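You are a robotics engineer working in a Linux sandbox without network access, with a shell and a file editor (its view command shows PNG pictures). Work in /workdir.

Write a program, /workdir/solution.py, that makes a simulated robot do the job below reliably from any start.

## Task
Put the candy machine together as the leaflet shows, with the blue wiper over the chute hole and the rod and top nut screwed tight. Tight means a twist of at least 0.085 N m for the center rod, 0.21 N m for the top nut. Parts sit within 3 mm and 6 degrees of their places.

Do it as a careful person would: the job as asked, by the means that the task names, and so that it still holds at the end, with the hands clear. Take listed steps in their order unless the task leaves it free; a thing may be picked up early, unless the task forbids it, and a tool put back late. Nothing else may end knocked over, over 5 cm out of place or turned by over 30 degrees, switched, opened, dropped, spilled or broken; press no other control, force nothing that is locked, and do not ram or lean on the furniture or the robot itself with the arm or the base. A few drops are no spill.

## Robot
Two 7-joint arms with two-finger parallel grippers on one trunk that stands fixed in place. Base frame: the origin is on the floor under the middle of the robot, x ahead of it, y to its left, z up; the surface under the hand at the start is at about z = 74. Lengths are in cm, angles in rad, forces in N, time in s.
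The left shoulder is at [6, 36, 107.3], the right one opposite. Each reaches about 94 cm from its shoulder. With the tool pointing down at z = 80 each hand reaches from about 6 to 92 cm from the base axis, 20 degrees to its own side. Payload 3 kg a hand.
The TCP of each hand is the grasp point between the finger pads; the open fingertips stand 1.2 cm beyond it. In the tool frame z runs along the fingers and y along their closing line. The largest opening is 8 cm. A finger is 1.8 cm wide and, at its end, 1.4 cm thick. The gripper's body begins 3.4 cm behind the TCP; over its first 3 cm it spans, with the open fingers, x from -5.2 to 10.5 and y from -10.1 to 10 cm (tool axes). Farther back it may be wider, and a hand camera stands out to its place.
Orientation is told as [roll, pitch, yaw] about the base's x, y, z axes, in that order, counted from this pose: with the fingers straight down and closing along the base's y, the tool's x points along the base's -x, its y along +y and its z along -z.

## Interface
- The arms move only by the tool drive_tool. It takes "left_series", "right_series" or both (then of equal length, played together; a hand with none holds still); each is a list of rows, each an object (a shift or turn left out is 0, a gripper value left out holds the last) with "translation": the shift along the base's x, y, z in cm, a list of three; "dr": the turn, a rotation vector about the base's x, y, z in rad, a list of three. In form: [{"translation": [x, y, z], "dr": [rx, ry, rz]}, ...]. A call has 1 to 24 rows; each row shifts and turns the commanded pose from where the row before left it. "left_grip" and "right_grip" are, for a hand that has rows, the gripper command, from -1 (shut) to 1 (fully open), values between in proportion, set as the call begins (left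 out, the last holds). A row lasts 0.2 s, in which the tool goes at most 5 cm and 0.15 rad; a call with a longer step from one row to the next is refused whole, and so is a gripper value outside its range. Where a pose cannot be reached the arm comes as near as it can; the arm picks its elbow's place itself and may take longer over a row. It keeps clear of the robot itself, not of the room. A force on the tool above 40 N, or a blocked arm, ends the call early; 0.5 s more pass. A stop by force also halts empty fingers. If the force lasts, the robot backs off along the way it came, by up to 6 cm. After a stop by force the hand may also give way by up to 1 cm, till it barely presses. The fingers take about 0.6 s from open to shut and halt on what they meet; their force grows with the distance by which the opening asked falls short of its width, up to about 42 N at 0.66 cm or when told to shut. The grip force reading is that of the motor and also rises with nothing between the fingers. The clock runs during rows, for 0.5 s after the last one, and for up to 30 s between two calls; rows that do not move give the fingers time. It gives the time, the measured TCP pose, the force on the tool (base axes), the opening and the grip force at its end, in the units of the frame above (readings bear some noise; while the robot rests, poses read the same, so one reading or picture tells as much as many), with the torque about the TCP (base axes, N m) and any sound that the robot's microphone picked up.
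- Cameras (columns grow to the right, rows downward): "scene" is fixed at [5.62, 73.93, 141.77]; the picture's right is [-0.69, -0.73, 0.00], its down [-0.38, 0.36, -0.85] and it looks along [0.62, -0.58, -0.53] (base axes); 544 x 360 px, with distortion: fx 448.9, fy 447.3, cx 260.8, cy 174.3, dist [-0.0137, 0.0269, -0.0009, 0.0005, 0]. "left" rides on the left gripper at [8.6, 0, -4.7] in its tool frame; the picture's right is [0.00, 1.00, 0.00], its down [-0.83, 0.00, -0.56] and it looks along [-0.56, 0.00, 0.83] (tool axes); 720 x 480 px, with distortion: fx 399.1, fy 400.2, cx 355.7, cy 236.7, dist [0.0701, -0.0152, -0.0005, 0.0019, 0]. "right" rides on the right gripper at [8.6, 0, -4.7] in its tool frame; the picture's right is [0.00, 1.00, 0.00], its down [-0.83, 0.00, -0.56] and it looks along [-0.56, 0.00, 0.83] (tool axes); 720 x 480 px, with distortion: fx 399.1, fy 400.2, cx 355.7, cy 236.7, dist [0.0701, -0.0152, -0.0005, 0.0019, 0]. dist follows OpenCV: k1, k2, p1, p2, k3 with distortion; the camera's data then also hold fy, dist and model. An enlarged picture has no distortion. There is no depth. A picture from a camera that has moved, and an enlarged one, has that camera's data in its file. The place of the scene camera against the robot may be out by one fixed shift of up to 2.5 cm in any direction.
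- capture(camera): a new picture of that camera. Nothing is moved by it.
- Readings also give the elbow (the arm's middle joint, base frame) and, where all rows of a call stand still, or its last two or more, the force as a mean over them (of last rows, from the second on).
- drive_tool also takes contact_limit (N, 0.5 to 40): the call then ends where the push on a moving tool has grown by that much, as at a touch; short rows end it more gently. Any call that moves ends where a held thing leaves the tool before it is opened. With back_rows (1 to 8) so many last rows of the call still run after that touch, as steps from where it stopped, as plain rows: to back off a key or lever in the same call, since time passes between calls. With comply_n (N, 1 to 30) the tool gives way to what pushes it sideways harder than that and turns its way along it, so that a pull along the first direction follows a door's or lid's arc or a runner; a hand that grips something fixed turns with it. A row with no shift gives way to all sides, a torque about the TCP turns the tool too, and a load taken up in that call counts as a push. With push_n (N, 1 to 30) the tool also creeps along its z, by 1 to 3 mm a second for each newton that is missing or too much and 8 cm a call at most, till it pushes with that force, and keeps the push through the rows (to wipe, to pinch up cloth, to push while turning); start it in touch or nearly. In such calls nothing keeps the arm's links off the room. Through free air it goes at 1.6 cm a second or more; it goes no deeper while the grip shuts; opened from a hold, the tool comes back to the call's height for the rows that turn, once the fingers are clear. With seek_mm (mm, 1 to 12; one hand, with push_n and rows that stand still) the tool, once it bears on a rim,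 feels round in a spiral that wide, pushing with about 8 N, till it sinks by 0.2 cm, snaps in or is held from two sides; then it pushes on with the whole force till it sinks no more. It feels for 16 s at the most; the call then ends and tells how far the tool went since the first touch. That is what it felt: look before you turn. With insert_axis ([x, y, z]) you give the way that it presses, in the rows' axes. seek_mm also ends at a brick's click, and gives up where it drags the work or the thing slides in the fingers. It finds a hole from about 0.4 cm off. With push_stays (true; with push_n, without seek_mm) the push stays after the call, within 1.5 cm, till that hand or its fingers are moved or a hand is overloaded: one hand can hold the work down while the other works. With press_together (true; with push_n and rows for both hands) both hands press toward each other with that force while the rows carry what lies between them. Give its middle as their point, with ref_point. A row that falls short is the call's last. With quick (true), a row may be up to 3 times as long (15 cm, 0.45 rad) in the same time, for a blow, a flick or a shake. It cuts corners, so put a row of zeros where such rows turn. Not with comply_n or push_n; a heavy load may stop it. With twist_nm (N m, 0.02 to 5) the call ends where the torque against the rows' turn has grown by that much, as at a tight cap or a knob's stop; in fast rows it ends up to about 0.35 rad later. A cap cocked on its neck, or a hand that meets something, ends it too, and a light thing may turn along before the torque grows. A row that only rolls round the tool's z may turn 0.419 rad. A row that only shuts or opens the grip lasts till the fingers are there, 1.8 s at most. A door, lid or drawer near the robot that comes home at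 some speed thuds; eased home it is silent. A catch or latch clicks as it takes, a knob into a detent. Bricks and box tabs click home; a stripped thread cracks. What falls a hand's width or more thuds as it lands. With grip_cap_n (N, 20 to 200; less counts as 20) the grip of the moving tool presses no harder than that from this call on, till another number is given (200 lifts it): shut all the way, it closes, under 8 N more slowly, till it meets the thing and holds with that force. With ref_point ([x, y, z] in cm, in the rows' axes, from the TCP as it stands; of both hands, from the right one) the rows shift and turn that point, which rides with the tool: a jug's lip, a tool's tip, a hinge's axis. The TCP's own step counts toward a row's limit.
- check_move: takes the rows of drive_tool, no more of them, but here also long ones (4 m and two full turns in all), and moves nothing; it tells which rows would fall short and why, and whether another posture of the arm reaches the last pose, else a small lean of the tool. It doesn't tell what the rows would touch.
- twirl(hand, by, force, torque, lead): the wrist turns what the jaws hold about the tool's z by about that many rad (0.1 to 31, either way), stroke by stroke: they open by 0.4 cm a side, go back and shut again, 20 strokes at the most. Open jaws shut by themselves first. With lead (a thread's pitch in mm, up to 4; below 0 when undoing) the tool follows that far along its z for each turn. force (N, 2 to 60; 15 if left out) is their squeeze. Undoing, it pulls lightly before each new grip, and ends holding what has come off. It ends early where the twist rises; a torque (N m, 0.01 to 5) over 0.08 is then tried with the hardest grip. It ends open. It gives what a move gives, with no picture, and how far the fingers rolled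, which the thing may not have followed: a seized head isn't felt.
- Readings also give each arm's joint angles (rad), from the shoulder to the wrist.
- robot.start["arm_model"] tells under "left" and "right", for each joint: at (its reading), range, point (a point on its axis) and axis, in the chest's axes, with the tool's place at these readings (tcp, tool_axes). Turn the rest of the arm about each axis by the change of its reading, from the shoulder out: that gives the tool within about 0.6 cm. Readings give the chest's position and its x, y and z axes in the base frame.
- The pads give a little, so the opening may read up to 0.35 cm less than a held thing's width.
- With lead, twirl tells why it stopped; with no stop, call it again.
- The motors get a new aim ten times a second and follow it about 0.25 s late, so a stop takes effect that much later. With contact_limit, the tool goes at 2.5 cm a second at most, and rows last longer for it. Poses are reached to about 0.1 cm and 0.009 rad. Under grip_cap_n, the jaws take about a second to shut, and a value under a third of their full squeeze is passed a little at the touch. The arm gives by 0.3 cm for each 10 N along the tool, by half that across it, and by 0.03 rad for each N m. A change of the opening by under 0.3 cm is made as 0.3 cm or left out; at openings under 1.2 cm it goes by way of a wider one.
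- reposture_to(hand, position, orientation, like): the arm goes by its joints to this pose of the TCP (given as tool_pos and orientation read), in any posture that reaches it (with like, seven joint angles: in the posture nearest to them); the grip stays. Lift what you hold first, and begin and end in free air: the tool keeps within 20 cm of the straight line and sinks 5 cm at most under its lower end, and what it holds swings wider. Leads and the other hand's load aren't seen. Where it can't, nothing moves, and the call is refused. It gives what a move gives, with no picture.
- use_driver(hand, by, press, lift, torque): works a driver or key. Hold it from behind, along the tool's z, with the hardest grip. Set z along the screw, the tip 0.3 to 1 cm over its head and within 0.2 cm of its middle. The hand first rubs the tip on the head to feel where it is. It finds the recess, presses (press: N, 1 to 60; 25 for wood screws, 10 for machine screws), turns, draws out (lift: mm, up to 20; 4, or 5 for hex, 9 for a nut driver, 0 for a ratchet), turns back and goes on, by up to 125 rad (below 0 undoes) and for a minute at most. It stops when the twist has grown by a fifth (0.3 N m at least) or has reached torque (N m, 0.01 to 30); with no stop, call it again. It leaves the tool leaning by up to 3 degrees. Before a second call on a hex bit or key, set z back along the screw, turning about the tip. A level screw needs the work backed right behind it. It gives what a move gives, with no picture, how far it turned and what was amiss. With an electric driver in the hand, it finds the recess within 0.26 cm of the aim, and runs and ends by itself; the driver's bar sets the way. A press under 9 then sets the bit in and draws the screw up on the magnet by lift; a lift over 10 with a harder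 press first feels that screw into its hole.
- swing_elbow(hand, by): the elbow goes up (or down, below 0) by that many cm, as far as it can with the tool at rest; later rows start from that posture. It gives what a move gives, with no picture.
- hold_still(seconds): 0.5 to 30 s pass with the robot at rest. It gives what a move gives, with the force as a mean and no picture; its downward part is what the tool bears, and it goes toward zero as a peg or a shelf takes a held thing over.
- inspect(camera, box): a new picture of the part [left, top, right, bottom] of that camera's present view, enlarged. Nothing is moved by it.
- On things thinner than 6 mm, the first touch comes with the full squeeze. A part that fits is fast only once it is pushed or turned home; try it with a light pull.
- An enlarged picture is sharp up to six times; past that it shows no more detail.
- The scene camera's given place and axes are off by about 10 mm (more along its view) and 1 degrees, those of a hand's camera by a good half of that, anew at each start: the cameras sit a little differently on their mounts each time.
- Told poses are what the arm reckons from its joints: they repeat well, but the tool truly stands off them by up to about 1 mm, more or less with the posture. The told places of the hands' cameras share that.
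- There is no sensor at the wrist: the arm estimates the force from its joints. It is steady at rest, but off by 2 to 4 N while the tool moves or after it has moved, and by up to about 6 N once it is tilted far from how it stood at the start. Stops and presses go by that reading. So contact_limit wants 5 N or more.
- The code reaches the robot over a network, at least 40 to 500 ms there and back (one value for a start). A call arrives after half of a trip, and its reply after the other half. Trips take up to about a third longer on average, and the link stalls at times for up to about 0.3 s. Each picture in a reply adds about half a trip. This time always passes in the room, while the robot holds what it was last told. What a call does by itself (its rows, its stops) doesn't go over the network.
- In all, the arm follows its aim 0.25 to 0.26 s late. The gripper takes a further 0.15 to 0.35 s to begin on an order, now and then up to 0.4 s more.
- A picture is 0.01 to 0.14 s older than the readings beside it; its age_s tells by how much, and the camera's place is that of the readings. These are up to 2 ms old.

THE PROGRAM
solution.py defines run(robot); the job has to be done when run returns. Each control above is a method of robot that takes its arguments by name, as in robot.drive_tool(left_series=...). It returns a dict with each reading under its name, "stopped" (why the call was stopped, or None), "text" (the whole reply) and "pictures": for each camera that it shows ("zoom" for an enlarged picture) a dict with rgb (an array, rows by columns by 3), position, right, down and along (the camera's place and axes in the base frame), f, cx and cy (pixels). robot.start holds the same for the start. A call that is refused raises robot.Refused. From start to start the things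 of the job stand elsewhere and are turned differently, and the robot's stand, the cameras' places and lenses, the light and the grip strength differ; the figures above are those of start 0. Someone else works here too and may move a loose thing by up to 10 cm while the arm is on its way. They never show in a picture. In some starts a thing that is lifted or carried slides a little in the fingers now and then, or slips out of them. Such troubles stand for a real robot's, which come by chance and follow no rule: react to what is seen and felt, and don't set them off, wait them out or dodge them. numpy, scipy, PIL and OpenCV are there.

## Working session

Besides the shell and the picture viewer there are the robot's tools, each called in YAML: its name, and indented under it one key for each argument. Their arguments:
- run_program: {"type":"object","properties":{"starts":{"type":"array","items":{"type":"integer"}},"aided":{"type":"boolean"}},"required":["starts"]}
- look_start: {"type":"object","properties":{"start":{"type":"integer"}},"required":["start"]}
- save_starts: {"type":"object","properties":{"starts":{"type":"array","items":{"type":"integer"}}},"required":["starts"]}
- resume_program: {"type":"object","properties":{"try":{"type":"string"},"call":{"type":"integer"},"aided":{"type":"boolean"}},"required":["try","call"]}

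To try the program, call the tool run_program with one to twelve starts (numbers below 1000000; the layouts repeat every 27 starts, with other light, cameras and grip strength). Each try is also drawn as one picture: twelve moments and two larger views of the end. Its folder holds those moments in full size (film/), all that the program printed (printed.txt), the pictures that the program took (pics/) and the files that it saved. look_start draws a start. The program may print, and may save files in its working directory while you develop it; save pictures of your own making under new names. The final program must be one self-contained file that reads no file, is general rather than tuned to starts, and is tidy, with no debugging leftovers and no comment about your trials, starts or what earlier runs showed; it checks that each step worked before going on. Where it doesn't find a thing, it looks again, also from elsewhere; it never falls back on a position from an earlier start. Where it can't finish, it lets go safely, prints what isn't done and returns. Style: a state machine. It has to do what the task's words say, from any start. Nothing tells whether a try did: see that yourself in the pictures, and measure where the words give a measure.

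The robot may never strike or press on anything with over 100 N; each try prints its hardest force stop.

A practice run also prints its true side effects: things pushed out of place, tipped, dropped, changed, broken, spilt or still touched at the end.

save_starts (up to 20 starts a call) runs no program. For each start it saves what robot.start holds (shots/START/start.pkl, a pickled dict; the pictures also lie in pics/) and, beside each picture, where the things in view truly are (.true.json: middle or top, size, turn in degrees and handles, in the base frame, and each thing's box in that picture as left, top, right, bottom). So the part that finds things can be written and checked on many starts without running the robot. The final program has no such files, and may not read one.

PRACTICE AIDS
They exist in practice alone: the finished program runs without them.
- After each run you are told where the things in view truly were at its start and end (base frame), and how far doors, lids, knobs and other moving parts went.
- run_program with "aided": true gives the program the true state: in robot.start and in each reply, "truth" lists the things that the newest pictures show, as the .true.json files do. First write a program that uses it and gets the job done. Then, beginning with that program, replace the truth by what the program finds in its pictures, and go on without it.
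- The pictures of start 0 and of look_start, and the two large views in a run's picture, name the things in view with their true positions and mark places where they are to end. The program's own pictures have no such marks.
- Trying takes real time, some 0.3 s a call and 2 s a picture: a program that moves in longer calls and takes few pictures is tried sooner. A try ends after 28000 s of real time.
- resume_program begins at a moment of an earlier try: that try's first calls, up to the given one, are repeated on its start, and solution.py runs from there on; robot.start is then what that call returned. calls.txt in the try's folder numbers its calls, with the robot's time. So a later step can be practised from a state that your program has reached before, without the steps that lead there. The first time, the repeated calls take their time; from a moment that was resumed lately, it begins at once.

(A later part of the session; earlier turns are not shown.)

```bash
cd /workdir && cat src/a_geometry.py src/b_models.py src/c_vision.py
```

```text
"""Assembles the candy machine of the leaflet with a two-armed robot.

Every part is found by fitting a model of its edges to hand camera pictures. The
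same fit tells how a part sits in the fingers and whether it ended in its place.
Lengths are in cm and angles in rad; a pose is a 4 x 4 matrix.
"""
import copy
import itertools
from collections import Counter, namedtuple
from contextlib import suppress
from dataclasses import dataclass, replace
from enum import Enum, auto
from functools import cached_property, reduce

import cv2
import numpy as np
from scipy.spatial.transform import Rotation

UP = np.array([0.0, 0.0, 1.0])
OVERTURN = np.diag([1.0, -1.0, -1.0, 1.0])
rad = np.radians
norm = np.linalg.norm
inverse = np.linalg.inv


# ---------------------------------------------------------------- geometry

def unit(v):
    return v / np.maximum(norm(v, axis=-1, keepdims=True), 1e-9)


def dot(a, b):
    return (a * b).sum(-1)


def turn(vector):
    return Rotation.from_rotvec(vector).as_matrix()


def turn_of(matrix):
    return Rotation.from_matrix(matrix[..., :3, :3]).as_rotvec()


def turn_onto(a, b):
    """The shortest rotation that takes direction a to direction b."""
    axis = np.cross(a, b)
    return turn(unit(axis) * np.arctan2(norm(axis), np.dot(a, b)))


def pose(position=(0, 0, 0), rotation=np.eye(3)):
    T = np.eye(4)
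    T[:3, :3], T[:3, 3] = rotation, position
    return T


def spin(angle):
    return pose(rotation=turn(UP * angle))


def lift(height):
    return pose(UP * height)


def apply(T, points):
    return np.asarray(points, float) @ T[:3, :3].T + T[:3, 3]


def shifted(poses, by):
    poses = np.array(poses)
    poses[..., :3, 3] += by
    return poses


def heading(angle):
    return np.array([np.cos(angle), np.sin(angle), 0.0])


def bearing(v):
    return np.arctan2(v[1], v[0])


def wrap(angle, period=2 * np.pi):
    return (angle + period / 2) % period - period / 2


def angle_between(a, b):
    return np.arctan2(norm(np.cross(a, b)), np.dot(a, b))


def lean_of(T):
    """The angle of a pose's z axis from straight up."""
    return angle_between(T[:3, 2], UP)


def levelled(T, height=0.0):
    """The pose set upright about the point at a height on its axis."""
    return pose(apply(T, height * UP) - height * UP) @ spin(bearing(T[:3, 0]))


def polygon(radius, corners, phase=0.0, centre=(0, 0)):
    a = phase + np.arange(corners) * 2 * np.pi / corners
    return np.c_[np.cos(a), np.sin(a)] * radius + centre


def box(x0, x1, y0, y1):
    return np.array([[x0, y0], [x1, y0], [x1, y1], [x0, y1]], float)


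# ---------------------------------------------------------------- shapes

class Region:
    """A filled polygon that answers quickly whether points lie in it."""
    CELL = 0.02

    def __init__(self, outline):
        outline = np.asarray(outline, float)
        self.corner = outline.min(0) - 3 * self.CELL
        cells = (outline - self.corner) / self.CELL
        self.grid = np.zeros(cells.max(0).astype(int)[::-1] + 4, np.uint8)
        cv2.fillPoly(self.grid, [np.round(cells).astype(np.int32)], 1)

    def holds(self, a, b):
        rows, columns = self.grid.shape
        i = np.clip((b - self.corner[1]) / self.CELL + 0.5, 0, rows - 1).astype(int)
        j = np.clip((a - self.corner[0]) / self.CELL + 0.5, 0, columns - 1).astype(int)
        return self.grid[i, j] > 0


class Shape:
    """A solid round its z axis, with prisms added or cut, and the edges that it shows."""

    def __init__(self, radius, height, profile=None, spacing=0.2, keyed=False):
        self.radius, self.height, self.spacing, self.keyed = radius, height, spacing, keyed
        self.middle = UP * height / 2
        self.clarity = 1.0
        self.lathe = None if profile is None else Region(profile)
        self.prisms, self.blocks = [], []
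        self.points, self.tangents = np.zeros((0, 3)), np.zeros((0, 3))
        self.flanks = np.zeros((0, 4))
        self.bulges = []

    def prism(self, outline, z0, z1, solid=True):
        self.prisms.append((Region(outline), z0, z1, solid))
        self.blocks.append([(x, y, z) for x, y in outline for z in (z0, z1)])

    def _edge(self, points, tangents):
        self.points = np.r_[self.points, points]
        self.tangents = np.r_[self.tangents, tangents]

    def _steps(self, length):
        count = max(1, int(round(length / self.spacing)))
        return (np.arange(count)[:, None] + 0.5) / count

    def line(self, a, b):
        a, b = np.array(a, float), np.array(b, float)
        points = a + self._steps(norm(b - a)) * (b - a)
        self._edge(points, np.tile(unit(b - a), (len(points), 1)))

    def outline(self, corners, z):
        for a, b in zip(corners, np.roll(corners, -1, 0)):
            self.line([*a, z], [*b, z])

    def uprights(self, corners, z0, z1):
        for a in corners:
            self.line([*a, z0], [*a, z1])

    def rim(self, r, z, centre=(0, 0), span=(-np.pi, np.pi)):
        a = span[0] + self._steps(r * (span[1] - span[0]))[:, 0] * (span[1] - span[0])
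        c, s = np.cos(a), np.sin(a)
        self._edge(np.c_[centre[0] + r * c, centre[1] + r * s, z + 0 * a], np.c_[-s, c, 0 * a])

    def flank(self, *profile):
        """A round wall, whose outline in a picture depends on the viewpoint."""
        for a, b in itertools.pairwise(np.array(profile, float)):
            points = a + self._steps(norm(b - a)) * (b - a)
            self.flanks = np.r_[self.flanks, np.c_[points, np.tile(unit(b - a), (len(points), 1))]]

    def bulge(self, radius, half_height, centre, z0, z1):
        """An ellipsoid's wall between the heights z0 and z1."""
        self.bulges.append((np.array([radius, radius, half_height]), UP * centre, z0, z1))

    def edges(self, eye):
        """Points and directions of all edges and outlines as seen from eye."""
        r, z, dr, dz = self.flanks.T
        cosine = (dz * r - dr * (z - eye[2])) / (dz * np.hypot(*eye[:2]) + 1e-9)
        points, tangents = [self.points], [self.tangents]
        seen = abs(cosine) < 0.98
        for side in (1, -1):
            a = bearing(eye) + side * np.arccos(cosine[seen])
            c, s = np.cos(a), np.sin(a)
            points.append(np.c_[r[seen] * c, r[seen] * s, z[seen]])
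            tangents.append(np.c_[dr[seen] * c, dr[seen] * s, dz[seen]])
        for axes, centre, z0, z1 in self.bulges:
            to_eye = (eye - centre) / axes
            share = 1 / max(to_eye @ to_eye, 1.01)
            a = 2 * np.pi * self._steps(2 * np.pi * axes[0])
            u, v = turn_onto(UP, unit(to_eye)).T[:2]
            ring = centre + axes * (share * to_eye + np.sqrt(1 - share) * (np.cos(a) * u + np.sin(a) * v))
            kept = (ring[:, 2] > z0) & (ring[:, 2] < z1)
            points.append(ring[kept])
            tangents.append(unit(axes * (np.cos(a) * v - np.sin(a) * u))[kept])
        points, tangents = np.concatenate(points), np.concatenate(tangents)
        return points, tangents, np.arange(len(points)) >= len(self.points)

    def holds(self, points):
        x, y, z = np.moveaxis(points, -1, 0)
        inside = self.lathe.holds(np.hypot(x, y), z) if self.lathe else np.zeros(z.shape, bool)
        for region, z0, z1, solid in self.prisms:
            inside[(z > z0) & (z < z1) & region.holds(x, y)] = solid
        return inside

    def hides(self, points, eye, start=0.0):
        """Whether the solid lies between the points and the eye (all in its own frame)."""
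        rays = unit(eye - points)
        bound = np.hypot(self.radius, self.height / 2)
        closest = ((self.middle - points) * rays).sum(1)
        near = np.maximum(closest - bound, start)
        far = np.maximum(np.minimum(closest + bound, norm(eye - points, axis=1)), near)
        depth = near[:, None] + (far - near)[:, None] * np.linspace(0, 1, 90)
        return self.holds(points[:, None] + depth[..., None] * rays[:, None]).any(1)


# ---------------------------------------------------------------- models of the things

def turned(profile, rims, flanks, spacing, keyed=False):
    """A shape from its profile, with the indices of its sharp rims and its round walls."""
    profile = np.array(profile, float)
    shape = Shape(*profile.max(0), profile, spacing, keyed)
    for i in rims:
        shape.rim(*profile[i])
    for i in flanks:
        shape.flank(profile[i], profile[i + 1])
    return shape


def hexagon(across_flats):
    return polygon(across_flats / np.sqrt(3), 6)


def square(side):
    return polygon(side / np.sqrt(2), 4, np.pi / 4)


def gear_shape():
    shape = Shape(2.45, 2.8, [(0, 0), (2.2, 0), (2.2, 0.78), (0, 0.78)], 0.12, keyed=True)
    hub = hexagon(2.2)
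    shape.prism(hub, 0.7, 2.78)
    shape.prism(polygon(0.55, 24), -1, 4, solid=False)
    shape.uprights(hub, 0.78, 2.78)
    for z in (0.78, 2.78):
        shape.outline(hub, z)
    for z in (0, 2.78):
        shape.rim(0.547, z)
    for a in np.arange(24) * np.pi / 12:
        tooth = box(2.2, 2.44, -0.117, 0.117) @ turn(UP * a)[:2, :2].T
        shape.prism(tooth, 0, 0.78)
        shape.line([*tooth[1], 0], [*tooth[1], 0.78])
        for z in (0, 0.78):
            shape.rim(2.2, z, span=(a + 0.06, a + 0.2))
            for start, end in itertools.pairwise(tooth):
                shape.line([*start, z], [*end, z])
    return shape


def wheel_shape():
    shape = turned([(0, 0), (4.4, 0), (4.4, 1.1), (1.853, 1.1), (1.853, 2.395), (0, 2.395)],
                   [1, 2, 3, 4], [1, 3], 0.2, keyed=True)
    for centre in polygon(3.095, 6):
        shape.prism(polygon(0.98, 24, 0, centre), -1, 3, solid=False)
        shape.rim(0.977, 0, centre)
        shape.rim(0.977, 1.1, centre)
    shape.spacing = 0.1
    hole = hexagon(2.307)
    shape.prism(hole, -1, 3, solid=False)
    shape.outline(hole, 0)
    shape.outline(hole, 2.395)
    shape.uprights(hole, 0, 2.395)
    return shape


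def wiper_shape():
    """The hub stands on the z axis and the fan points along x."""
    shape = turned([(0, 0), (1.3, 0), (1.3, 1.7), (0, 1.7)], [2], [1], 0.1, keyed=True)
    shape.radius = 4.4
    half = 1.043
    shape.prism([(0, 0)] + [4.39 * heading(a)[:2] for a in np.linspace(-half, half, 20)], 0, 0.24)
    shape.prism(square(0.77), -1, 3, solid=False)
    shape.outline(square(0.77), 0)
    shape.outline(square(0.77), 1.7)
    shape.rim(1.3, 0, span=(1.1, 2 * np.pi - 1.1))
    shape.rim(1.3, 0.24, span=(-1, 1))
    shape.spacing = 0.15
    for z in (0, 0.24):
        shape.rim(4.39, z, span=(-half, half))
        for a in (-half, half):
            shape.line(1.3 * heading(a) + UP * z, 4.39 * heading(a) + UP * z)
    return shape


def rod_shape(foot=0.0):
    profile = [(0, 0), (0.697, 0), (0.697, 1.58), (0.697, 8.58), (0.28, 8.58), (0.28, 10.7), (0.2, 10.9), (0, 10.9)]
    shape = turned(np.add(profile, (0, foot)), [], [1, 2, 4], 0.16)
    shape.spacing = 0.07
    for r, z in ((0.697, 0), (0.697, 1.58), (0.697, 8.58), (0.24, 10.85)):
        shape.rim(r, foot + z)
    return shape


def globe_shape():
    """Clear, so it hides nothing and its edges are faint."""
    shape = Shape(6.6, 11.15, None, 0.25)
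    shape.clarity = 0.75
    shape.bulge(6.53, 5.72, 4.41, 1.0, 9.5)
    shape.bulge(6.24, 5.45, 4.41, 1.2, 9.3)
    shape.rim(5.18, 0)
    shape.spacing = 0.14
    for r in (2.39, 2.7):
        shape.rim(r, 11.15)
        shape.flank((r, 9.9), (r, 11.15))
    return shape


def lid_shape():
    shape = turned([(0.357, 0.59), (1.89, 0.59), (1.89, 0), (2.145, 0), (2.3, 0.195), (2.3, 0.59), (2.895, 0.59),
                    (2.895, 1.39), (0.357, 1.595)], range(8), [4, 6], 0.14)
    shape.spacing = 0.07
    shape.rim(0.357, 1.595)
    return shape


def nut_shape():
    return turned([(0.3, 0), (0.79, 0), (0.79, 0.63), (1.4, 0.63), (1.4, 1.53), (1.2, 1.99), (0, 2.25), (0, 1.4),
                   (0.3, 1.4)], [0, 1, 3, 4, 5], [1, 3, 4], 0.08)


def dish_shape():
    return turned([(0, 0), (2.097, 0), (2.097, 0.73), (2.7, 2.0), (2.537, 2.0), (1.89, 0.3), (0, 0.3)],
                  [1, 3, 4, 5], [1, 2], 0.14)


SEAT_X, FLOOR_Z, LEDGE_Z, RIM_Z, SQUARE_Z, POST_Z = 9.41, 6.98, 9.56, 10.1, 11.9, 13.1


def machine_shape():
    """The base stands on the table with its post on the z axis and its chute along x."""
    shape = turned([(0, 0), (6.2, 0), (6.2, 0.95), (5.9, 0.95), (5.4, 7.5), (5.7, LEDGE_Z), (5.7, RIM_Z),
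                    (5.284, RIM_Z), (5.284, LEDGE_Z), (4.583, LEDGE_Z), (4.583, FLOOR_Z), (0.5, FLOOR_Z),
                    (0.5, 10.07), (0.3, 10.07), (0.3, POST_Z), (0, POST_Z)], [5, 6, 7, 9], [], 0.25, keyed=True)
    shape.radius = 7.0
    shape.spacing = 0.12
    shape.rim(1.04, FLOOR_Z, (3.1, 0))
    shape.rim(0.506, 10.07)
    shape.flank((0.31, 12.0), (0.31, 12.9))
    shape.prism(square(0.685), 10, SQUARE_Z)
    shape.outline(square(0.685), SQUARE_Z)
    shape.uprights(square(0.685), 10.07, SQUARE_Z)
    shape.prism(box(5, 6.39, -1.6, 1.6), 3.45, 5.49)
    for side in (-1.608, 1.608):
        shape.line([6.39, side, 3.45], [6.39, side, 5.49])
    for z in (3.45, 5.49):
        shape.line([6.39, -1.608, z], [6.39, 1.608, z])
    shape.spacing = 0.2
    for r in (2.237, 2.597):
        shape.rim(r, 1.306, (SEAT_X, 0))
    shape.rim(3.36, 0.32, (SEAT_X, 0), (-1.2, 1.2))
    return shape


LEAFLET_LEAN, LEAFLET_HALF = rad(30), 21.0


def leaflet_shape():
    """Its foot lies along y, and it faces x."""
    shape = Shape(LEAFLET_HALF, 1.0, None, 0.6, keyed=True)
    top = 29.7 * np.array([-np.sin(LEAFLET_LEAN), 0, np.cos(LEAFLET_LEAN)])
    left, right = np.array([[0, -LEAFLET_HALF, 0.3], [0, LEAFLET_HALF, 0.3]])
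    for a, b in itertools.pairwise([left + top, left, right, right + top]):
        shape.line(a, b)
    return shape


def pads_shape(width):
    """The edges of the two dark finger pads in the tool frame, at an opening."""
    shape = Shape(6.0, 0.6, None, 0.05, keyed=True)
    for side in (-1, 1):
        for a, b in (((0.862, 0.949, -0.45), (0.862, 0.949, 0.85)), ((0.89, 0.1, -0.55), (0.89, 0.8, -0.55)),
                     ((-0.89, 0.1, -0.54), (-0.89, 0.72, -0.54)), ((0.72, 0.1, 1.097), (0.72, 0.8, 1.097)),
                     ((0.7, 0.804, -0.583), (-0.7, 0.804, -0.583)), ((-0.35, 0, -0.53), (-0.78, 0, -0.53))):
            shape.line(*((np.array(p) + [0, width / 2, 0]) * [1, side, 1] for p in (a, b)))
    return shape


def fingers_shape(width):
    """The room that the fingers take up in the tool frame, for what they hide."""
    shape = Shape(width / 2 + 3.5, 1.4)
    shape.middle = np.zeros(3)
    for side in (-1, 1):
        for z0, z1, half, inner, outer in ((-0.65, 1.28, 0.95, -0.04, 1.55), (-1.6, -0.6, 1.05, 0.6, 2.1),
                                           (-3.5, -1.6, 1.15, 0.6, 2.9)):
            shape.prism(box(-half, half, side * (width / 2 + inner), side * (width / 2 + outer)), z0, z1)
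    return shape


MACHINE = machine_shape()
FITTED_ROD = rod_shape(SQUARE_Z)


# ---------------------------------------------------------------- fitting shapes to pictures

Fit = namedtuple('Fit', 'pose support')
Sight = namedtuple('Sight', 'points tangents')


class View:
    """A picture without distortion, its camera's pose, and what may stand in the way."""
    DIRECTIONS = 8

    def __init__(self, picture, camera, screens=()):
        rgb = picture['rgb']
        self.filled = np.ones(rgb.shape[:2], np.float32)
        self.f, self.centre = picture['f'], np.array([picture['cx'], picture['cy']])
        if 'dist' in picture:
            lens = np.array([[self.f, 0, picture['cx']], [0, picture['fy'], picture['cy']], [0, 0, 1]])
            ideal = lens.copy()
            ideal[1, 1] = self.f
            rgb, self.filled = (cv2.undistort(layer, lens, np.array(picture['dist']), None, ideal)
                                for layer in (rgb, self.filled))
        self.rgb = rgb
        self.size = np.array(rgb.shape[1::-1])
        self.camera, self.eye = camera, camera[:3, 3]
        self.screens = list(screens)
        self._blurred, self._fields = {}, {}

    def project(self, points):
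        local = (points - self.eye) @ self.camera[:3, :3]
        return self.f * local[..., :2] / np.maximum(local[..., 2:], 0.5) + self.centre

    def rays(self, pixels):
        xy = (np.asarray(pixels, float) - self.centre) / self.f
        return unit(np.concatenate([xy, np.ones_like(xy[..., :1])], -1) @ self.camera[:3, :3].T)

    def at_height(self, pixels, z):
        rays = self.rays(pixels)
        return self.eye + rays * (z - self.eye[2]) / np.minimum(rays[..., 2:], -1e-3)

    def scale(self, point):
        """Pixels per cm at a point."""
        return self.f / max((point - self.eye) @ self.camera[:3, 2], 2.0)

    def contains(self, pixels, margin=4):
        return ((pixels > margin) & (pixels < self.size - 1 - margin)).all(-1)

    def free(self, hulls=()):
        """1 where the picture shows the room; 0 on the fingers, on the hulls and beyond its border."""
        free = (self.filled > 0.99).astype(np.float32)
        fingers = [apply(place, corners) for shape, place in self.screens[:1] for corners in shape.blocks]
        for corners in [*fingers, *hulls]:
            cv2.fillConvexPoly(free, cv2.convexHull(self.project(corners).astype(np.int32)), 0)
        return cv2.erode(free, np.ones((7, 7), np.uint8), borderValue=0)

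    @cached_property
    def tones(self):
        """Redness, blueness and brightness as logarithms, against those of the wood in the picture."""
        red, green, blue = np.moveaxis(np.log(cv2.GaussianBlur(self.rgb.astype(np.float32), (0, 0), 0.8) + 4), -1, 0)
        tones = np.stack([red - green, blue - green, green], -1)
        sample = tones[::6, ::6][self.free()[::6, ::6] > 0]
        yellowness = sample[:, 0].clip(max=0.3) - sample[:, 1]
        return tones - np.median(sample[yellowness > np.percentile(yellowness, 80) - 0.2], 0)

    def blurred(self, sigma):
        """The picture on a tone scale that favours dark areas, and its gradient noise."""
        step = max(0, round(2 * np.log2(sigma / 0.8)))
        if step not in self._blurred:
            tones = np.log(self.rgb.astype(np.float32) + 24)
            tones = cv2.GaussianBlur(tones, (0, 0), 0.8 * 2 ** (step / 2))
            noise = np.median(norm(tones[1::3, ::3][:100] - tones[::3, ::3][:100], axis=-1))
            self._blurred[step] = tones, noise + 2e-4
        return self._blurred[step]

    def edge_field(self, slack):
        """For each direction and place, how clear an edge lies within slack pixels."""
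        step = max(0, round(np.log2(slack / 1.5)))
        if step not in self._fields:
            shrink = 2 ** max(0, step - 1)
            tones, noise = self.blurred(max(1.1, 0.5 * shrink))
            gx, gy = (cv2.Sobel(tones, cv2.CV_32F, *d) / 8 for d in ((1, 0), (0, 1)))
            xx, yy, xy = (gx * gx).sum(-1), (gy * gy).sum(-1), (gx * gy).sum(-1)
            layers = []
            for a in np.arange(self.DIRECTIONS) * np.pi / self.DIRECTIONS:
                c, s = np.cos(a), np.sin(a)
                across = np.sqrt(abs(s * s * xx + c * c * yy - 2 * c * s * xy))
                along = np.sqrt(abs(c * c * xx + s * s * yy + 2 * c * s * xy))
                edge = np.maximum(across - 1.2 * along - noise, 0).astype(np.float32)
                edge = cv2.dilate(edge / (edge + 5 * noise), np.ones((shrink + 1,) * 2, np.uint8))
                edge = cv2.GaussianBlur(edge[::shrink, ::shrink], (0, 0), 1.2 if step else 0.7)
                layers.append(edge - 0.5 * cv2.blur(edge, (15, 15)))
            self._fields[step] = np.stack(layers, dtype=np.float16), shrink
        return self._fields[step]

    def sight(self, shape, T):
        """The edge points of a shape at pose T that this view should show."""
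        eye = apply(inverse(T), self.eye)
        points, tangents, smooth = shape.edges(eye)
        world = apply(T, points)
        seen = self.contains(self.project(world))
        seen &= norm(np.cross(unit(points - eye), tangents), axis=1) > 0.25
        outward = unit(points * [1, 1, 0]) * np.where(smooth, 0.06, 0.0)[:, None]
        seen[seen] = ~shape.hides((points + outward)[seen], eye, 0.12)
        for other, place in self.screens:
            into = inverse(place)
            seen[seen] = ~other.hides(apply(into, world[seen]), apply(into, self.eye), 0.05)
        return Sight(points[seen], tangents[seen])

    def edges_near(self, pixels, normals, reach):
        """Offsets and strengths of the three best edges across each point."""
        step = max(0.5, reach / 9)
        tones, noise = self.blurred(max(0.8, 0.9 * step))
        offsets = np.arange(-11, 12) * step
        tangents = normals[:, ::-1] * [1, -1]
        lines = []
        for side in (-1.5, 0, 1.5):
            at = pixels[:, None] + offsets[:, None] * normals[:, None] + side * max(step, 1) * tangents[:, None]
            lines.append(cv2.remap(tones, at.astype(np.float32), None, cv2.INTER_CUBIC, None, cv2.BORDER_REPLICATE))
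        mean = sum(lines) / 3
        slope = norm(mean[:, 2:] - mean[:, :-2], axis=-1) / (2 * step)
        sideways = norm(lines[2] - lines[0], axis=-1)[:, 2:-2] / (3 * max(step, 1))
        before, here, after = slope[:, :-2], slope[:, 1:-1], slope[:, 2:]
        peak = (here > before) & (here >= after) & (here > 1.8 * noise) & (sideways < 0.6 * here)
        place = offsets[2:-2] + step * 0.5 * (before - after) / np.minimum(before - 2 * here + after, -1e-9)
        strength = np.where(peak, here / (here + 8 * noise), 0)
        best = np.argsort(-strength, 1)[:, :3]
        return np.take_along_axis(place, best, 1), np.take_along_axis(strength, best, 1)


def picture_normals(view, points, tangents):
    pixels = view.project(points)
    return pixels, unit(view.project(points + 0.01 * tangents) - pixels)[:, ::-1] * [1, -1]


def nudged(T, steps, pivot):
    """Poses moved by steps (shift, then rotation vector) about a point of their own."""
    T = np.broadcast_to(T, steps.shape[:-1] + (4, 4))
    moved = T.copy()
    moved[..., :3, :3] = turn(steps[..., 3:]) @ T[..., :3, :3]
    moved[..., :3, 3] += steps[..., :3] + (T[..., :3, :3] - moved[..., :3, :3]) @ pivot
    return moved


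def paired(shapes, views):
    """Each view with its shape; shapes is one for all views, or a list."""
    return list(zip(shapes if isinstance(shapes, list) else itertools.repeat(shapes), views))


def support(shapes, T, views, tolerance=0.04):
    """The share of the edges that should show at this pose and do."""
    found = []
    for shape, view in paired(shapes, views):
        sight = view.sight(shape, T)
        if len(sight.points):
            pixels, normals = picture_normals(view, apply(T, sight.points), sight.tangents @ T[:3, :3].T)
            limit = max(1.0, tolerance * view.scale(apply(T, shape.middle)))
            offsets, strengths = view.edges_near(pixels, normals, 3 * limit)
            found.append((np.minimum(2.5 * strengths, 1) * np.exp(-0.5 * (offsets / limit) ** 2)).max(1))
    return float(np.concatenate(found).sum() / (sum(map(len, found)) + 8)) / shape.clarity if found else 0.0


def refine(shapes, T, views, reaches=(0.3, 0.15, 0.08), spread=(2, 2, 2, 1, 1, 1), axes=np.eye(3), anchor=None):
    """Moves a pose till its edges lie on those in the views.

    spread tells how far the shifts along the axes and the turns about them may
    plausibly stray from the anchor pose.
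    """
    anchor = T if anchor is None else anchor
    stiffness = np.kron(np.eye(2), axes.T) / np.maximum(spread, 1e-4)[:, None]
    for reach in reaches:
        matches = []
        for shape, view in paired(shapes, views):
            sight = view.sight(shape, T)
            if len(sight.points):
                pixels, normals = picture_normals(view, apply(T, sight.points), sight.tangents @ T[:3, :3].T)
                span = max(3.0, reach * view.scale(apply(T, shape.middle)))
                matches.append((view, sight.points, pixels, normals, span, *view.edges_near(pixels, normals, span)))
        for width in (0.7, 0.5, 0.35, 0.25, 0.18):
            pivot = apply(T, shape.middle)
            rows = [stiffness]
            errors = [stiffness @ np.r_[apply(anchor, shape.middle) - pivot, turn_of(anchor @ inverse(T))]]
            for view, points, pixels, normals, span, offsets, strengths in matches:
                world = apply(T, points)
                now = view.project(world)
                gaps = offsets - ((now - pixels) * normals).sum(1, keepdims=True)
                weights = strengths / (1 + (gaps / (width * span)) ** 2) ** 2
                pick = np.arange(len(gaps)), weights.argmax(1)
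                weight = np.sqrt(weights[pick]) / (width * span)
                slope = np.stack([((view.project(world + 1e-3 * d) - now) * normals).sum(1) for d in np.eye(3)], 1) / 1e-3
                rows.append(np.c_[slope, np.cross(world - pivot, slope)] * weight[:, None])
                errors.append(gaps[pick] * weight)
            step = np.linalg.lstsq(np.concatenate(rows), np.concatenate(errors), rcond=None)[0]
            T = nudged(T, step, shape.middle)
    return Fit(T, support(shapes, T, views))


def likeness(shape, poses, sights, slack):
    """A quick, blurred measure of edge support for many poses at once."""
    total, count = np.zeros(len(poses)), 8
    for view, sight in sights:
        field, shrink = view.edge_field(slack * view.scale(apply(poses[0], shape.middle)))
        keep = np.linspace(0, len(sight.points) - 1, min(len(sight.points), 130)).astype(int)
        rotations = poses[:, :3, :3].transpose(0, 2, 1)
        world = sight.points[keep] @ rotations + poses[:, None, :3, 3]
        pixels = view.project(world)
        ahead = view.project(world + 0.02 * sight.tangents[keep] @ rotations) - pixels
        layer = np.round(np.arctan2(ahead[..., 1], ahead[..., 0]) * len(field) / np.pi).astype(int) % len(field)
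        u, v = np.moveaxis(np.clip(np.round(pixels / shrink), 0, np.array(field.shape[:0:-1]) - 1).astype(int), -1, 0)
        total += (field[layer, v, u] * view.contains(pixels)).sum(1, dtype=float)
        count += len(keep)
    return total / count


def scatter(shape, guess, spread, samples, axes):
    """Poses within a spread of shifts and turns; the last turn is about the shape's own axis."""
    steps = np.random.default_rng(0).uniform(-1, 1, (samples, 6)) * spread
    steps[0] = 0
    poses = nudged(guess, steps * [1, 1, 1, 1, 1, 0] @ np.kron(np.eye(2), axes.T), shape.middle)
    poses[:, :3, :3] = poses[:, :3, :3] @ turn(steps[:, 5:] * UP)
    return poses


def search(shape, guess, views, spread, samples=2500, keep=3, grain=1.0, axes=np.eye(3)):
    """The best fit within about the given spread of a guessed pose."""
    chance = np.random.default_rng(0)
    spread = np.array(spread, float)
    poses = scatter(shape, guess, spread, samples, axes)
    sights = [(view, view.sight(shape, guess)) for view in views]
    lever = np.array([1, 1, 1] + [1 / shape.radius] * 3)
    for slack in grain * np.array([0.35, 0.2, 0.1]):
        leaders = distinct(shape, poses, likeness(shape, poses, sights, slack), 12, 1.5 * slack)
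        steps = chance.normal(size=(len(leaders), 90, 6)) * np.minimum(0.6 * slack * lever, spread / 2)
        steps[:, 0] = 0
        poses = nudged(np.repeat(leaders, 90, 0), steps.reshape(-1, 6) @ np.kron(np.eye(2), axes.T), shape.middle)
    leaders = distinct(shape, poses, likeness(shape, poses, sights, 0.08 * grain), keep, 0.25 * grain)
    reaches = grain * np.array([0.3, 0.15, 0.08])
    return best_fit(refine(shape, T, views, reaches, spread, axes) for T in leaders)


def search_among(shape, guesses, views, spread, samples=2500):
    """The best fit round the likeliest of several guesses, with the spread told along the shape's own axes."""
    def promise(guess):
        sights = [(view, view.sight(shape, guess)) for view in views]
        return likeness(shape, scatter(shape, guess, np.array(spread), 700, guess[:3, :3]), sights, 0.35).max()

    likeliest = sorted(guesses, key=promise)[-3:] if len(guesses) > 3 else guesses
    return best_fit(search(shape, guess, views, spread, samples, 2, axes=guess[:3, :3]) for guess in likeliest)


def best_fit(fits):
    return max(fits, key=lambda fit: fit.support)


def unless_better(fit, rival, margin=0.06):
    return rival if rival.support > fit.support + margin else fit


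def distinct(shape, poses, scores, count, apart):
    """The best poses that differ from one another by more than apart (cm, at the rim)."""
    marks = (poses[:, :3] @ np.array([[0, 0, shape.radius], [0, 0, 0], [0, shape.height, 0], [1, 1, 1]]))
    marks[:, :, 2] *= shape.keyed
    chosen, scores = [], scores.copy()
    while len(chosen) < count and np.isfinite(scores.max()):
        chosen.append(scores.argmax())
        scores[norm(marks - marks[chosen[-1]], axis=1).max(1) < apart] = -np.inf
    return poses[chosen]
```

```bash
cd /workdir && cat src/d_hand.py
```

```text
# ---------------------------------------------------------------- the hands

DOWN = np.diag([-1.0, 1.0, -1.0])
CAMERA_SLANT = rad(34.25)
NOMINAL_MOUNT = pose([8.56, 0, -4.69], turn([0, -CAMERA_SLANT, 0]) @ turn(UP * np.pi / 2))
PICTURE = np.array([720, 480])
WIDEST = 8.0
UPPER_ARM, FOREARM, FOREARM_KINK = 32.65, 39.27, rad(12.1)
WRIST_BACK, WRIST_ASIDE, WRIST_RANGE = 20.7, 8.8, rad(162)
ELBOW_ROOM = 3.5
HOME_REACH = 53.0


def tool_pose(position, yaw=0.0, pitch=0.0):
    """The fingers point down; pitch leans the wrist away from the camera's side."""
    return pose(position, turn(UP * yaw) @ turn([0, pitch, 0]) @ DOWN)


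def lean_and_yaw(T):
    """A tool's orientation as a turn about the upright, then a lean about a level axis."""
    lean = turn_onto(-UP, T[:3, 2])
    return turn_of(lean), bearing(-(lean.T @ T[:3, 0]))


def find_pads(first, second):
    """About where the pads are, from what is darker in either of two views, each given with its opening."""
    shifts = np.random.default_rng(0).normal(size=(6000, 1, 3)) * [0.7, 0.7, 1.1] @ NOMINAL_MOUNT[:3, :3].T
    face = np.array([(0.88, y, z) for y in (0.15, 0.5, 0.85) for z in np.arange(-0.4, 1, 0.15)])
    beside = np.r_[face[:10] + [0, 0.95, 0], [(0.72, y, z) for y in (0.1, 0.3, 0.5, 0.7, 0.9) for z in (1.25, 1.45)]]
    for jitter in (0.2, 0.1, 0.05, 0.0):
        scores = 0.0
        for (width, view), (_, other), side in ((*pair, side) for pair in ((first, second), (second, first)) for side in (-1, 1)):
            darker = np.clip((other.blurred(1)[0] - view.blurred(1)[0]).mean(-1) / 0.4, 0, 1)
            for points, sign in ((face, 1), (beside, -1)):
                pixels = view.project((points + [0, width / 2, 0]) * [1, side, 1] + shifts).astype(np.float32)
                scores += sign * cv2.remap(darker - 0.5 * (sign > 0) * view.filled, pixels, None, cv2.INTER_LINEAR).sum(1)
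        best = shifts[np.argsort(-scores)[:30]]
        shifts = np.repeat(best, 60, 0) + jitter * np.random.default_rng(0).normal(size=(1800, 1, 3))
    return pose(best[0, 0])


class Trouble(Exception):
    """A step did not work out. It uses up so many tries."""
    tries = 1


class Lost(Trouble):
    """A thing was looked for everywhere in vain."""
    tries = 4


class NoWay(Trouble):
    """No way leads to a place; nothing has been disturbed."""


class Hand:
    """One arm with its gripper and its camera. load is the part it holds, at pose hold in the tool frame."""

    def __init__(self, robot, side):
        self.robot, self.side = robot, side
        start = robot.start
        self.chest, self.model = start['chest position'], start['arm_model'][side]
        self.shoulder = np.add(self.chest, self.model['point'][0])
        self.outward = 1 if side == 'left' else -1
        self.middle_yaw = -self.outward * rad(45)
        self.mount = NOMINAL_MOUNT
        self.load = self.hold = self.clasped = None
        self.opening = WIDEST
        self.lens = {key: start['pictures'][side][key] for key in ('f', 'cx', 'cy')}
        self.note(start)
        self.pose = self.measured

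    def note(self, reply):
        side = self.side
        rotation = Rotation.from_euler('xyz', reply[side + '_orientation']).as_matrix()
        self.measured = pose(reply[side + '_tool_pos'], rotation @ DOWN)
        self.width = reply[side + '_width']
        self.force = np.array(reply[side + '_force'])
        self.torque = np.array(reply[side + '_wrist_torque'])
        self.joints = np.array(reply[side + '_joint angles'])
        self.elbow = np.array(reply[side + '_elbow'])
        self.reply = reply
        return reply

    def take(self, part, place):
        self.load, self.hold, self.clasped = part, inverse(self.measured) @ place, self.width
        part.pose, part.placed = None, False

    def release(self):
        part, self.load = self.load, None
        part.pose = self.held_pose()
        return part

    def held_pose(self):
        return self.measured @ self.hold

    def tool_for(self, place):
        return place @ inverse(self.hold)

    def points(self):
        """Points of the hand and its load in the tool frame."""
        return np.concatenate([HAND_BODY, finger_points(self.width)] + ([apply(self.hold, self.load.points())] if self.load else []))

    def own_move(self, control, **options):
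        """Runs a control that chooses the tool's way by itself."""
        reply = self.note(getattr(self.robot, control)(hand=self.side, **options))
        self.pose = self.measured
        return reply

    def rows(self, path):
        """The rows for a path, in the steps that the robot resolves, and the pose at which they end."""
        rows, at = [], self.pose
        for T in path:
            shift, vector = np.round((T - at)[:3, 3], 2), np.round(turn_of(T @ inverse(at)), 4)
            rows.append({'translation': shift.tolist(), 'dr': vector.tolist()})
            at = pose(at[:3, 3] + shift, turn(vector) @ at[:3, :3])
        return rows, at

    def drive(self, path, **options):
        """Goes through the poses, a row each. Tells why it was stopped, if it was."""
        for first in range(0, len(path), 24):
            rows, end = self.rows(path[first:first + 24])
            reply = self.note(self.robot.drive_tool(**{self.side + '_series': rows}, **options))
            short = norm((self.measured - end)[:3, 3]) > 0.7 or norm(turn_of(self.measured @ inverse(end))) > 0.05
            stopped = reply['stopped'] or short and 'it fell short'
            self.pose = self.measured if stopped else end
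            if self.load and self.width < self.clasped - 0.5:
                raise Trouble(f'the {self.release().name} slipped out of the fingers')
            if stopped:
                return stopped
        return None

    def posture(self, poses):
        """With the elbow up: reach to spare, the wrist's bend, and its turn from the middle of its range."""
        z = poses[..., :3, 2]
        flange = poses[..., :3, 3] - WRIST_BACK * z - self.shoulder
        forearm = unit(flange)
        for _ in range(3):
            ahead = forearm + 0.35 * unit(flange)
            outward = unit(ahead - dot(ahead, z)[..., None] * z)
            wrist = flange - WRIST_ASIDE * outward
            reach = norm(wrist, axis=-1)
            cosine = (FOREARM ** 2 + reach ** 2 - UPPER_ARM ** 2) / (2 * FOREARM * reach)
            dip = np.arccos(np.clip(cosine, -1, 1)) - np.arcsin(wrist[..., 2] / reach) + FOREARM_KINK
            forearm = np.cos(dip)[..., None] * unit(wrist * [1, 1, 0]) - np.sin(dip)[..., None] * UP
        bend = np.arctan2(dot(forearm, outward), dot(forearm, z))
        yaw = np.arctan2(dot(outward, -poses[..., :3, 1]), dot(outward, -poses[..., :3, 0]))
        return UPPER_ARM + FOREARM - reach, bend, wrap(yaw - self.middle_yaw)

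    def ease(self, poses):
        """How far inside the arm's limits the poses lie, in about cm."""
        spare, bend, yaw = self.posture(poses)
        return np.min([spare, 1.6 + 4 * bend, 12 * (WRIST_RANGE - abs(yaw))], 0)

    def way(self, start, end, step=4.0, turn_step=0.13):
        """Poses on a straight line, turning the way round that the wrist allows."""
        (lean0, yaw0), (lean1, yaw1) = lean_and_yaw(start), lean_and_yaw(end)
        swing = wrap(bearing(end[:3, 3] - self.shoulder) - bearing(start[:3, 3] - self.shoulder))
        yaw = self.posture(end)[2] - self.posture(start)[2] + swing
        yaw += wrap(yaw1 - yaw0 - yaw)
        shift = end[:3, 3] - start[:3, 3]
        count = int(np.ceil(max(norm(shift) / step, np.hypot(abs(yaw), 1.3 * norm(lean1 - lean0)) / turn_step, 0.5)))
        return [pose(start[:3, 3] + share * shift,
                     turn(lean0 + share * (lean1 - lean0)) @ turn(UP * (yaw0 + share * yaw)) @ DOWN)
                for share in np.arange(1, count + 1) / count]

    def move(self, target, step=4.0, **options):
        return self.drive(self.way(self.pose, target, step), **options)

    def shift(self, by, step=4.0, **options):
        return self.move(pose(by) @ self.pose, step, **options)

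    def glide(self, target, point, **options):
        """Goes to a target in ever shorter legs, making up for how far friction holds a point of the tool aside."""
        approach = unit(target[:3, 3] - self.pose[:3, 3])
        distance = norm(target[:3, 3] - self.pose[:3, 3])
        offset = np.zeros(3)
        for left, step in ((1.5, 0.5), (0.8, 0.25), (0.35, 0.15), (0.0, 0.12)):
            if left < distance:
                aim = shifted(target, -left * approach)
                stopped = self.move(shifted(aim, offset), step, **options)
                if stopped:
                    return stopped
                offset += 0.8 * (apply(aim, point) - apply(self.measured, point)) * [1, 1, 0]
        return None

    def back_off(self, distance, **options):
        return self.move(self.pose @ lift(-distance), 1.0, **options)

    def feel_in(self):
        """Presses lightly down and feels round for the way in."""
        self.drive([self.pose] * 2, push_n=8, seek_mm=3, insert_axis=[0, 0, -1])
        self.pose = self.measured

    def set_width(self, width, **options):
        command = float(np.clip(2 * width / WIDEST - 1, -1, 1))
        self.drive([self.pose], **{self.side + '_grip': command}, **options)

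    def rest(self, seconds=0.5):
        self.note(self.robot.hold_still(seconds=seconds))

    def picture(self, box=None):
        if box is None:
            return self.robot.capture(camera=self.side)['pictures'][self.side]
        return self.robot.inspect(camera=self.side, box=[int(edge) for edge in box])['pictures']['zoom']

    def box_round(self, point, size):
        """The part of the picture that shows about size cm round a point of the tool frame."""
        x, y, z = apply(inverse(self.mount), point)
        f = self.lens['f'] / max(z, 1.0)
        half = np.clip(f * size / 2, 40, 240) * PICTURE / PICTURE[1]
        centre = np.clip([self.lens['cx'] + f * x, self.lens['cy'] + f * y], half, PICTURE - half)
        return np.r_[centre - half, centre + half]

    def look(self, point=None, size=None, screens=()):
        """A view of everything, or an enlarged one of about size cm round a point."""
        self.rest()
        box = None if point is None else self.box_round(apply(inverse(self.measured), point), size)
        return View(self.picture(box), self.measured @ self.mount, [(fingers_shape(self.width), self.measured), *screens])

    def can_follow(self, corners):
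        """Asks the robot whether the tool can go through these poses."""
        path = [T for a, b in itertools.pairwise([self.pose, *corners]) for T in self.way(a, b, 20, 0.5)]
        return 'fall short' not in self.robot.check_move(**{self.side + '_series': self.rows(path[:24])[0]})['text']

    def follow(self, corners):
        """Goes by way of the corners, and halts to put the elbow up wherever that is about to stick out."""
        path, least = [], 0
        for a, b in itertools.pairwise([self.pose, *corners]):
            if not np.allclose(a, b):
                path += self.way(a, b) + [b]
        while path:
            count = max(least, [*self.elbow_sticks_out(path), True].index(True))
            stopped = self.drive(path[:count])
            path, least = path[count:], 2
            if stopped:
                return stopped
            if path:
                self.raise_elbow()
        return None

    def links(self, joints):
        """The places and axes of the arm's joints, and the TCP, at these angles."""
        T, places, axes = pose(self.chest), [], []
        for place, axis, angle in zip(np.array(self.model['point']), unit(np.array(self.model['axis'])), joints - self.model['at']):
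            places.append(apply(T, place))
            axes.append(T[:3, :3] @ axis)
            T = T @ pose(place, turn(axis * angle)) @ pose(-place)
        return np.array(places), np.array(axes), apply(T, self.model['tcp'])

    def elbow_sticks_out(self, path):
        """For each pose of a path, whether the elbow will stand out sideways, where the room is not known.

        The arm follows its tool with the least motion of its joints, so the elbow drifts.
        """
        joints = self.joints
        places, axes, tcp = self.links(joints)
        for a, b in itertools.pairwise([self.pose, *path]):
            jacobian = np.c_[np.cross(axes, tcp - places), 100 * axes].T
            joints = joints + np.linalg.pinv(jacobian, 0.01) @ np.r_[(b - a)[:3, 3], 100 * turn_of(b @ inverse(a))]
            places, axes, tcp = self.links(joints)
            elbow, wrist = self.outward * (places[3:5] - self.shoulder)[:, 1]
            yield bool(elbow > max(ELBOW_ROOM, wrist / 2 + 1))

    def raise_elbow(self):
        self.own_move('swing_elbow', by=20)
        self.unwind()

    def unwind(self):
        """With the upper arm upright, the first and third joints can wind up against each other; this undoes that."""
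        first, second, third, *others = self.joints.tolist()
        if abs(third) > 0.5 and abs(second) < 0.15:
            with suppress(self.robot.Refused):
                self.own_move('reposture_to', like=[first + third, float(second * np.cos(third)), 0.0, *others],
                              position=self.reply[self.side + '_tool_pos'], orientation=self.reply[self.side + '_orientation'])

    def settle(self, target):
        """In free air, brings the arm back to its usual posture, and the tool back to its target."""
        if self.elbow_swing() > rad(20) and self.posture(target)[1] > 0.5:
            self.raise_elbow()
        self.unwind()
        if self.pose is self.measured or norm((self.measured - self.pose)[:3, 3]) > 0.2:
            self.pose = self.measured
            self.move(target)

    def elbow_swing(self):
        """The angle by which the elbow is off its highest place."""
        axis = unit(apply(self.measured, -WRIST_BACK * UP) - self.shoulder)
        return abs(np.arcsin(unit(np.cross(axis, self.elbow - self.shoulder)) @ UP))

    def finger_views(self, width, boxes):
        """Views in the tool frame with the fingers at an opening, each with the opening as measured."""
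        self.set_width(width)
        self.rest()
        return [(self.width, View(self.picture(box), NOMINAL_MOUNT)) for box in boxes]

    def calibrate(self):
        """Finds how the camera sits on the hand from the finger pads in its pictures; tells how well they fit."""
        rough = find_pads(*self.finger_views(WIDEST, [None]), *self.finger_views(1.2, [None]))
        self.mount, seen = inverse(rough) @ NOMINAL_MOUNT, []
        for width, middles, size in ((1.2, [0], 3.4), (4, [0], 4.8), (WIDEST, [-4.4, 4.4], 3.4)):
            seen += self.finger_views(width, [self.box_round([0.5, y, 0], size) for y in middles])
        fit = refine([pads_shape(width) for width, _ in seen], rough, [view for _, view in seen],
                     (0.25, 0.15, 0.1, 0.06, 0.04, 0.02, 0.02), (2, 2, 2, 0.02, 0.02, 0.02))
        self.mount = inverse(fit.pose) @ NOMINAL_MOUNT
        return fit.support
```

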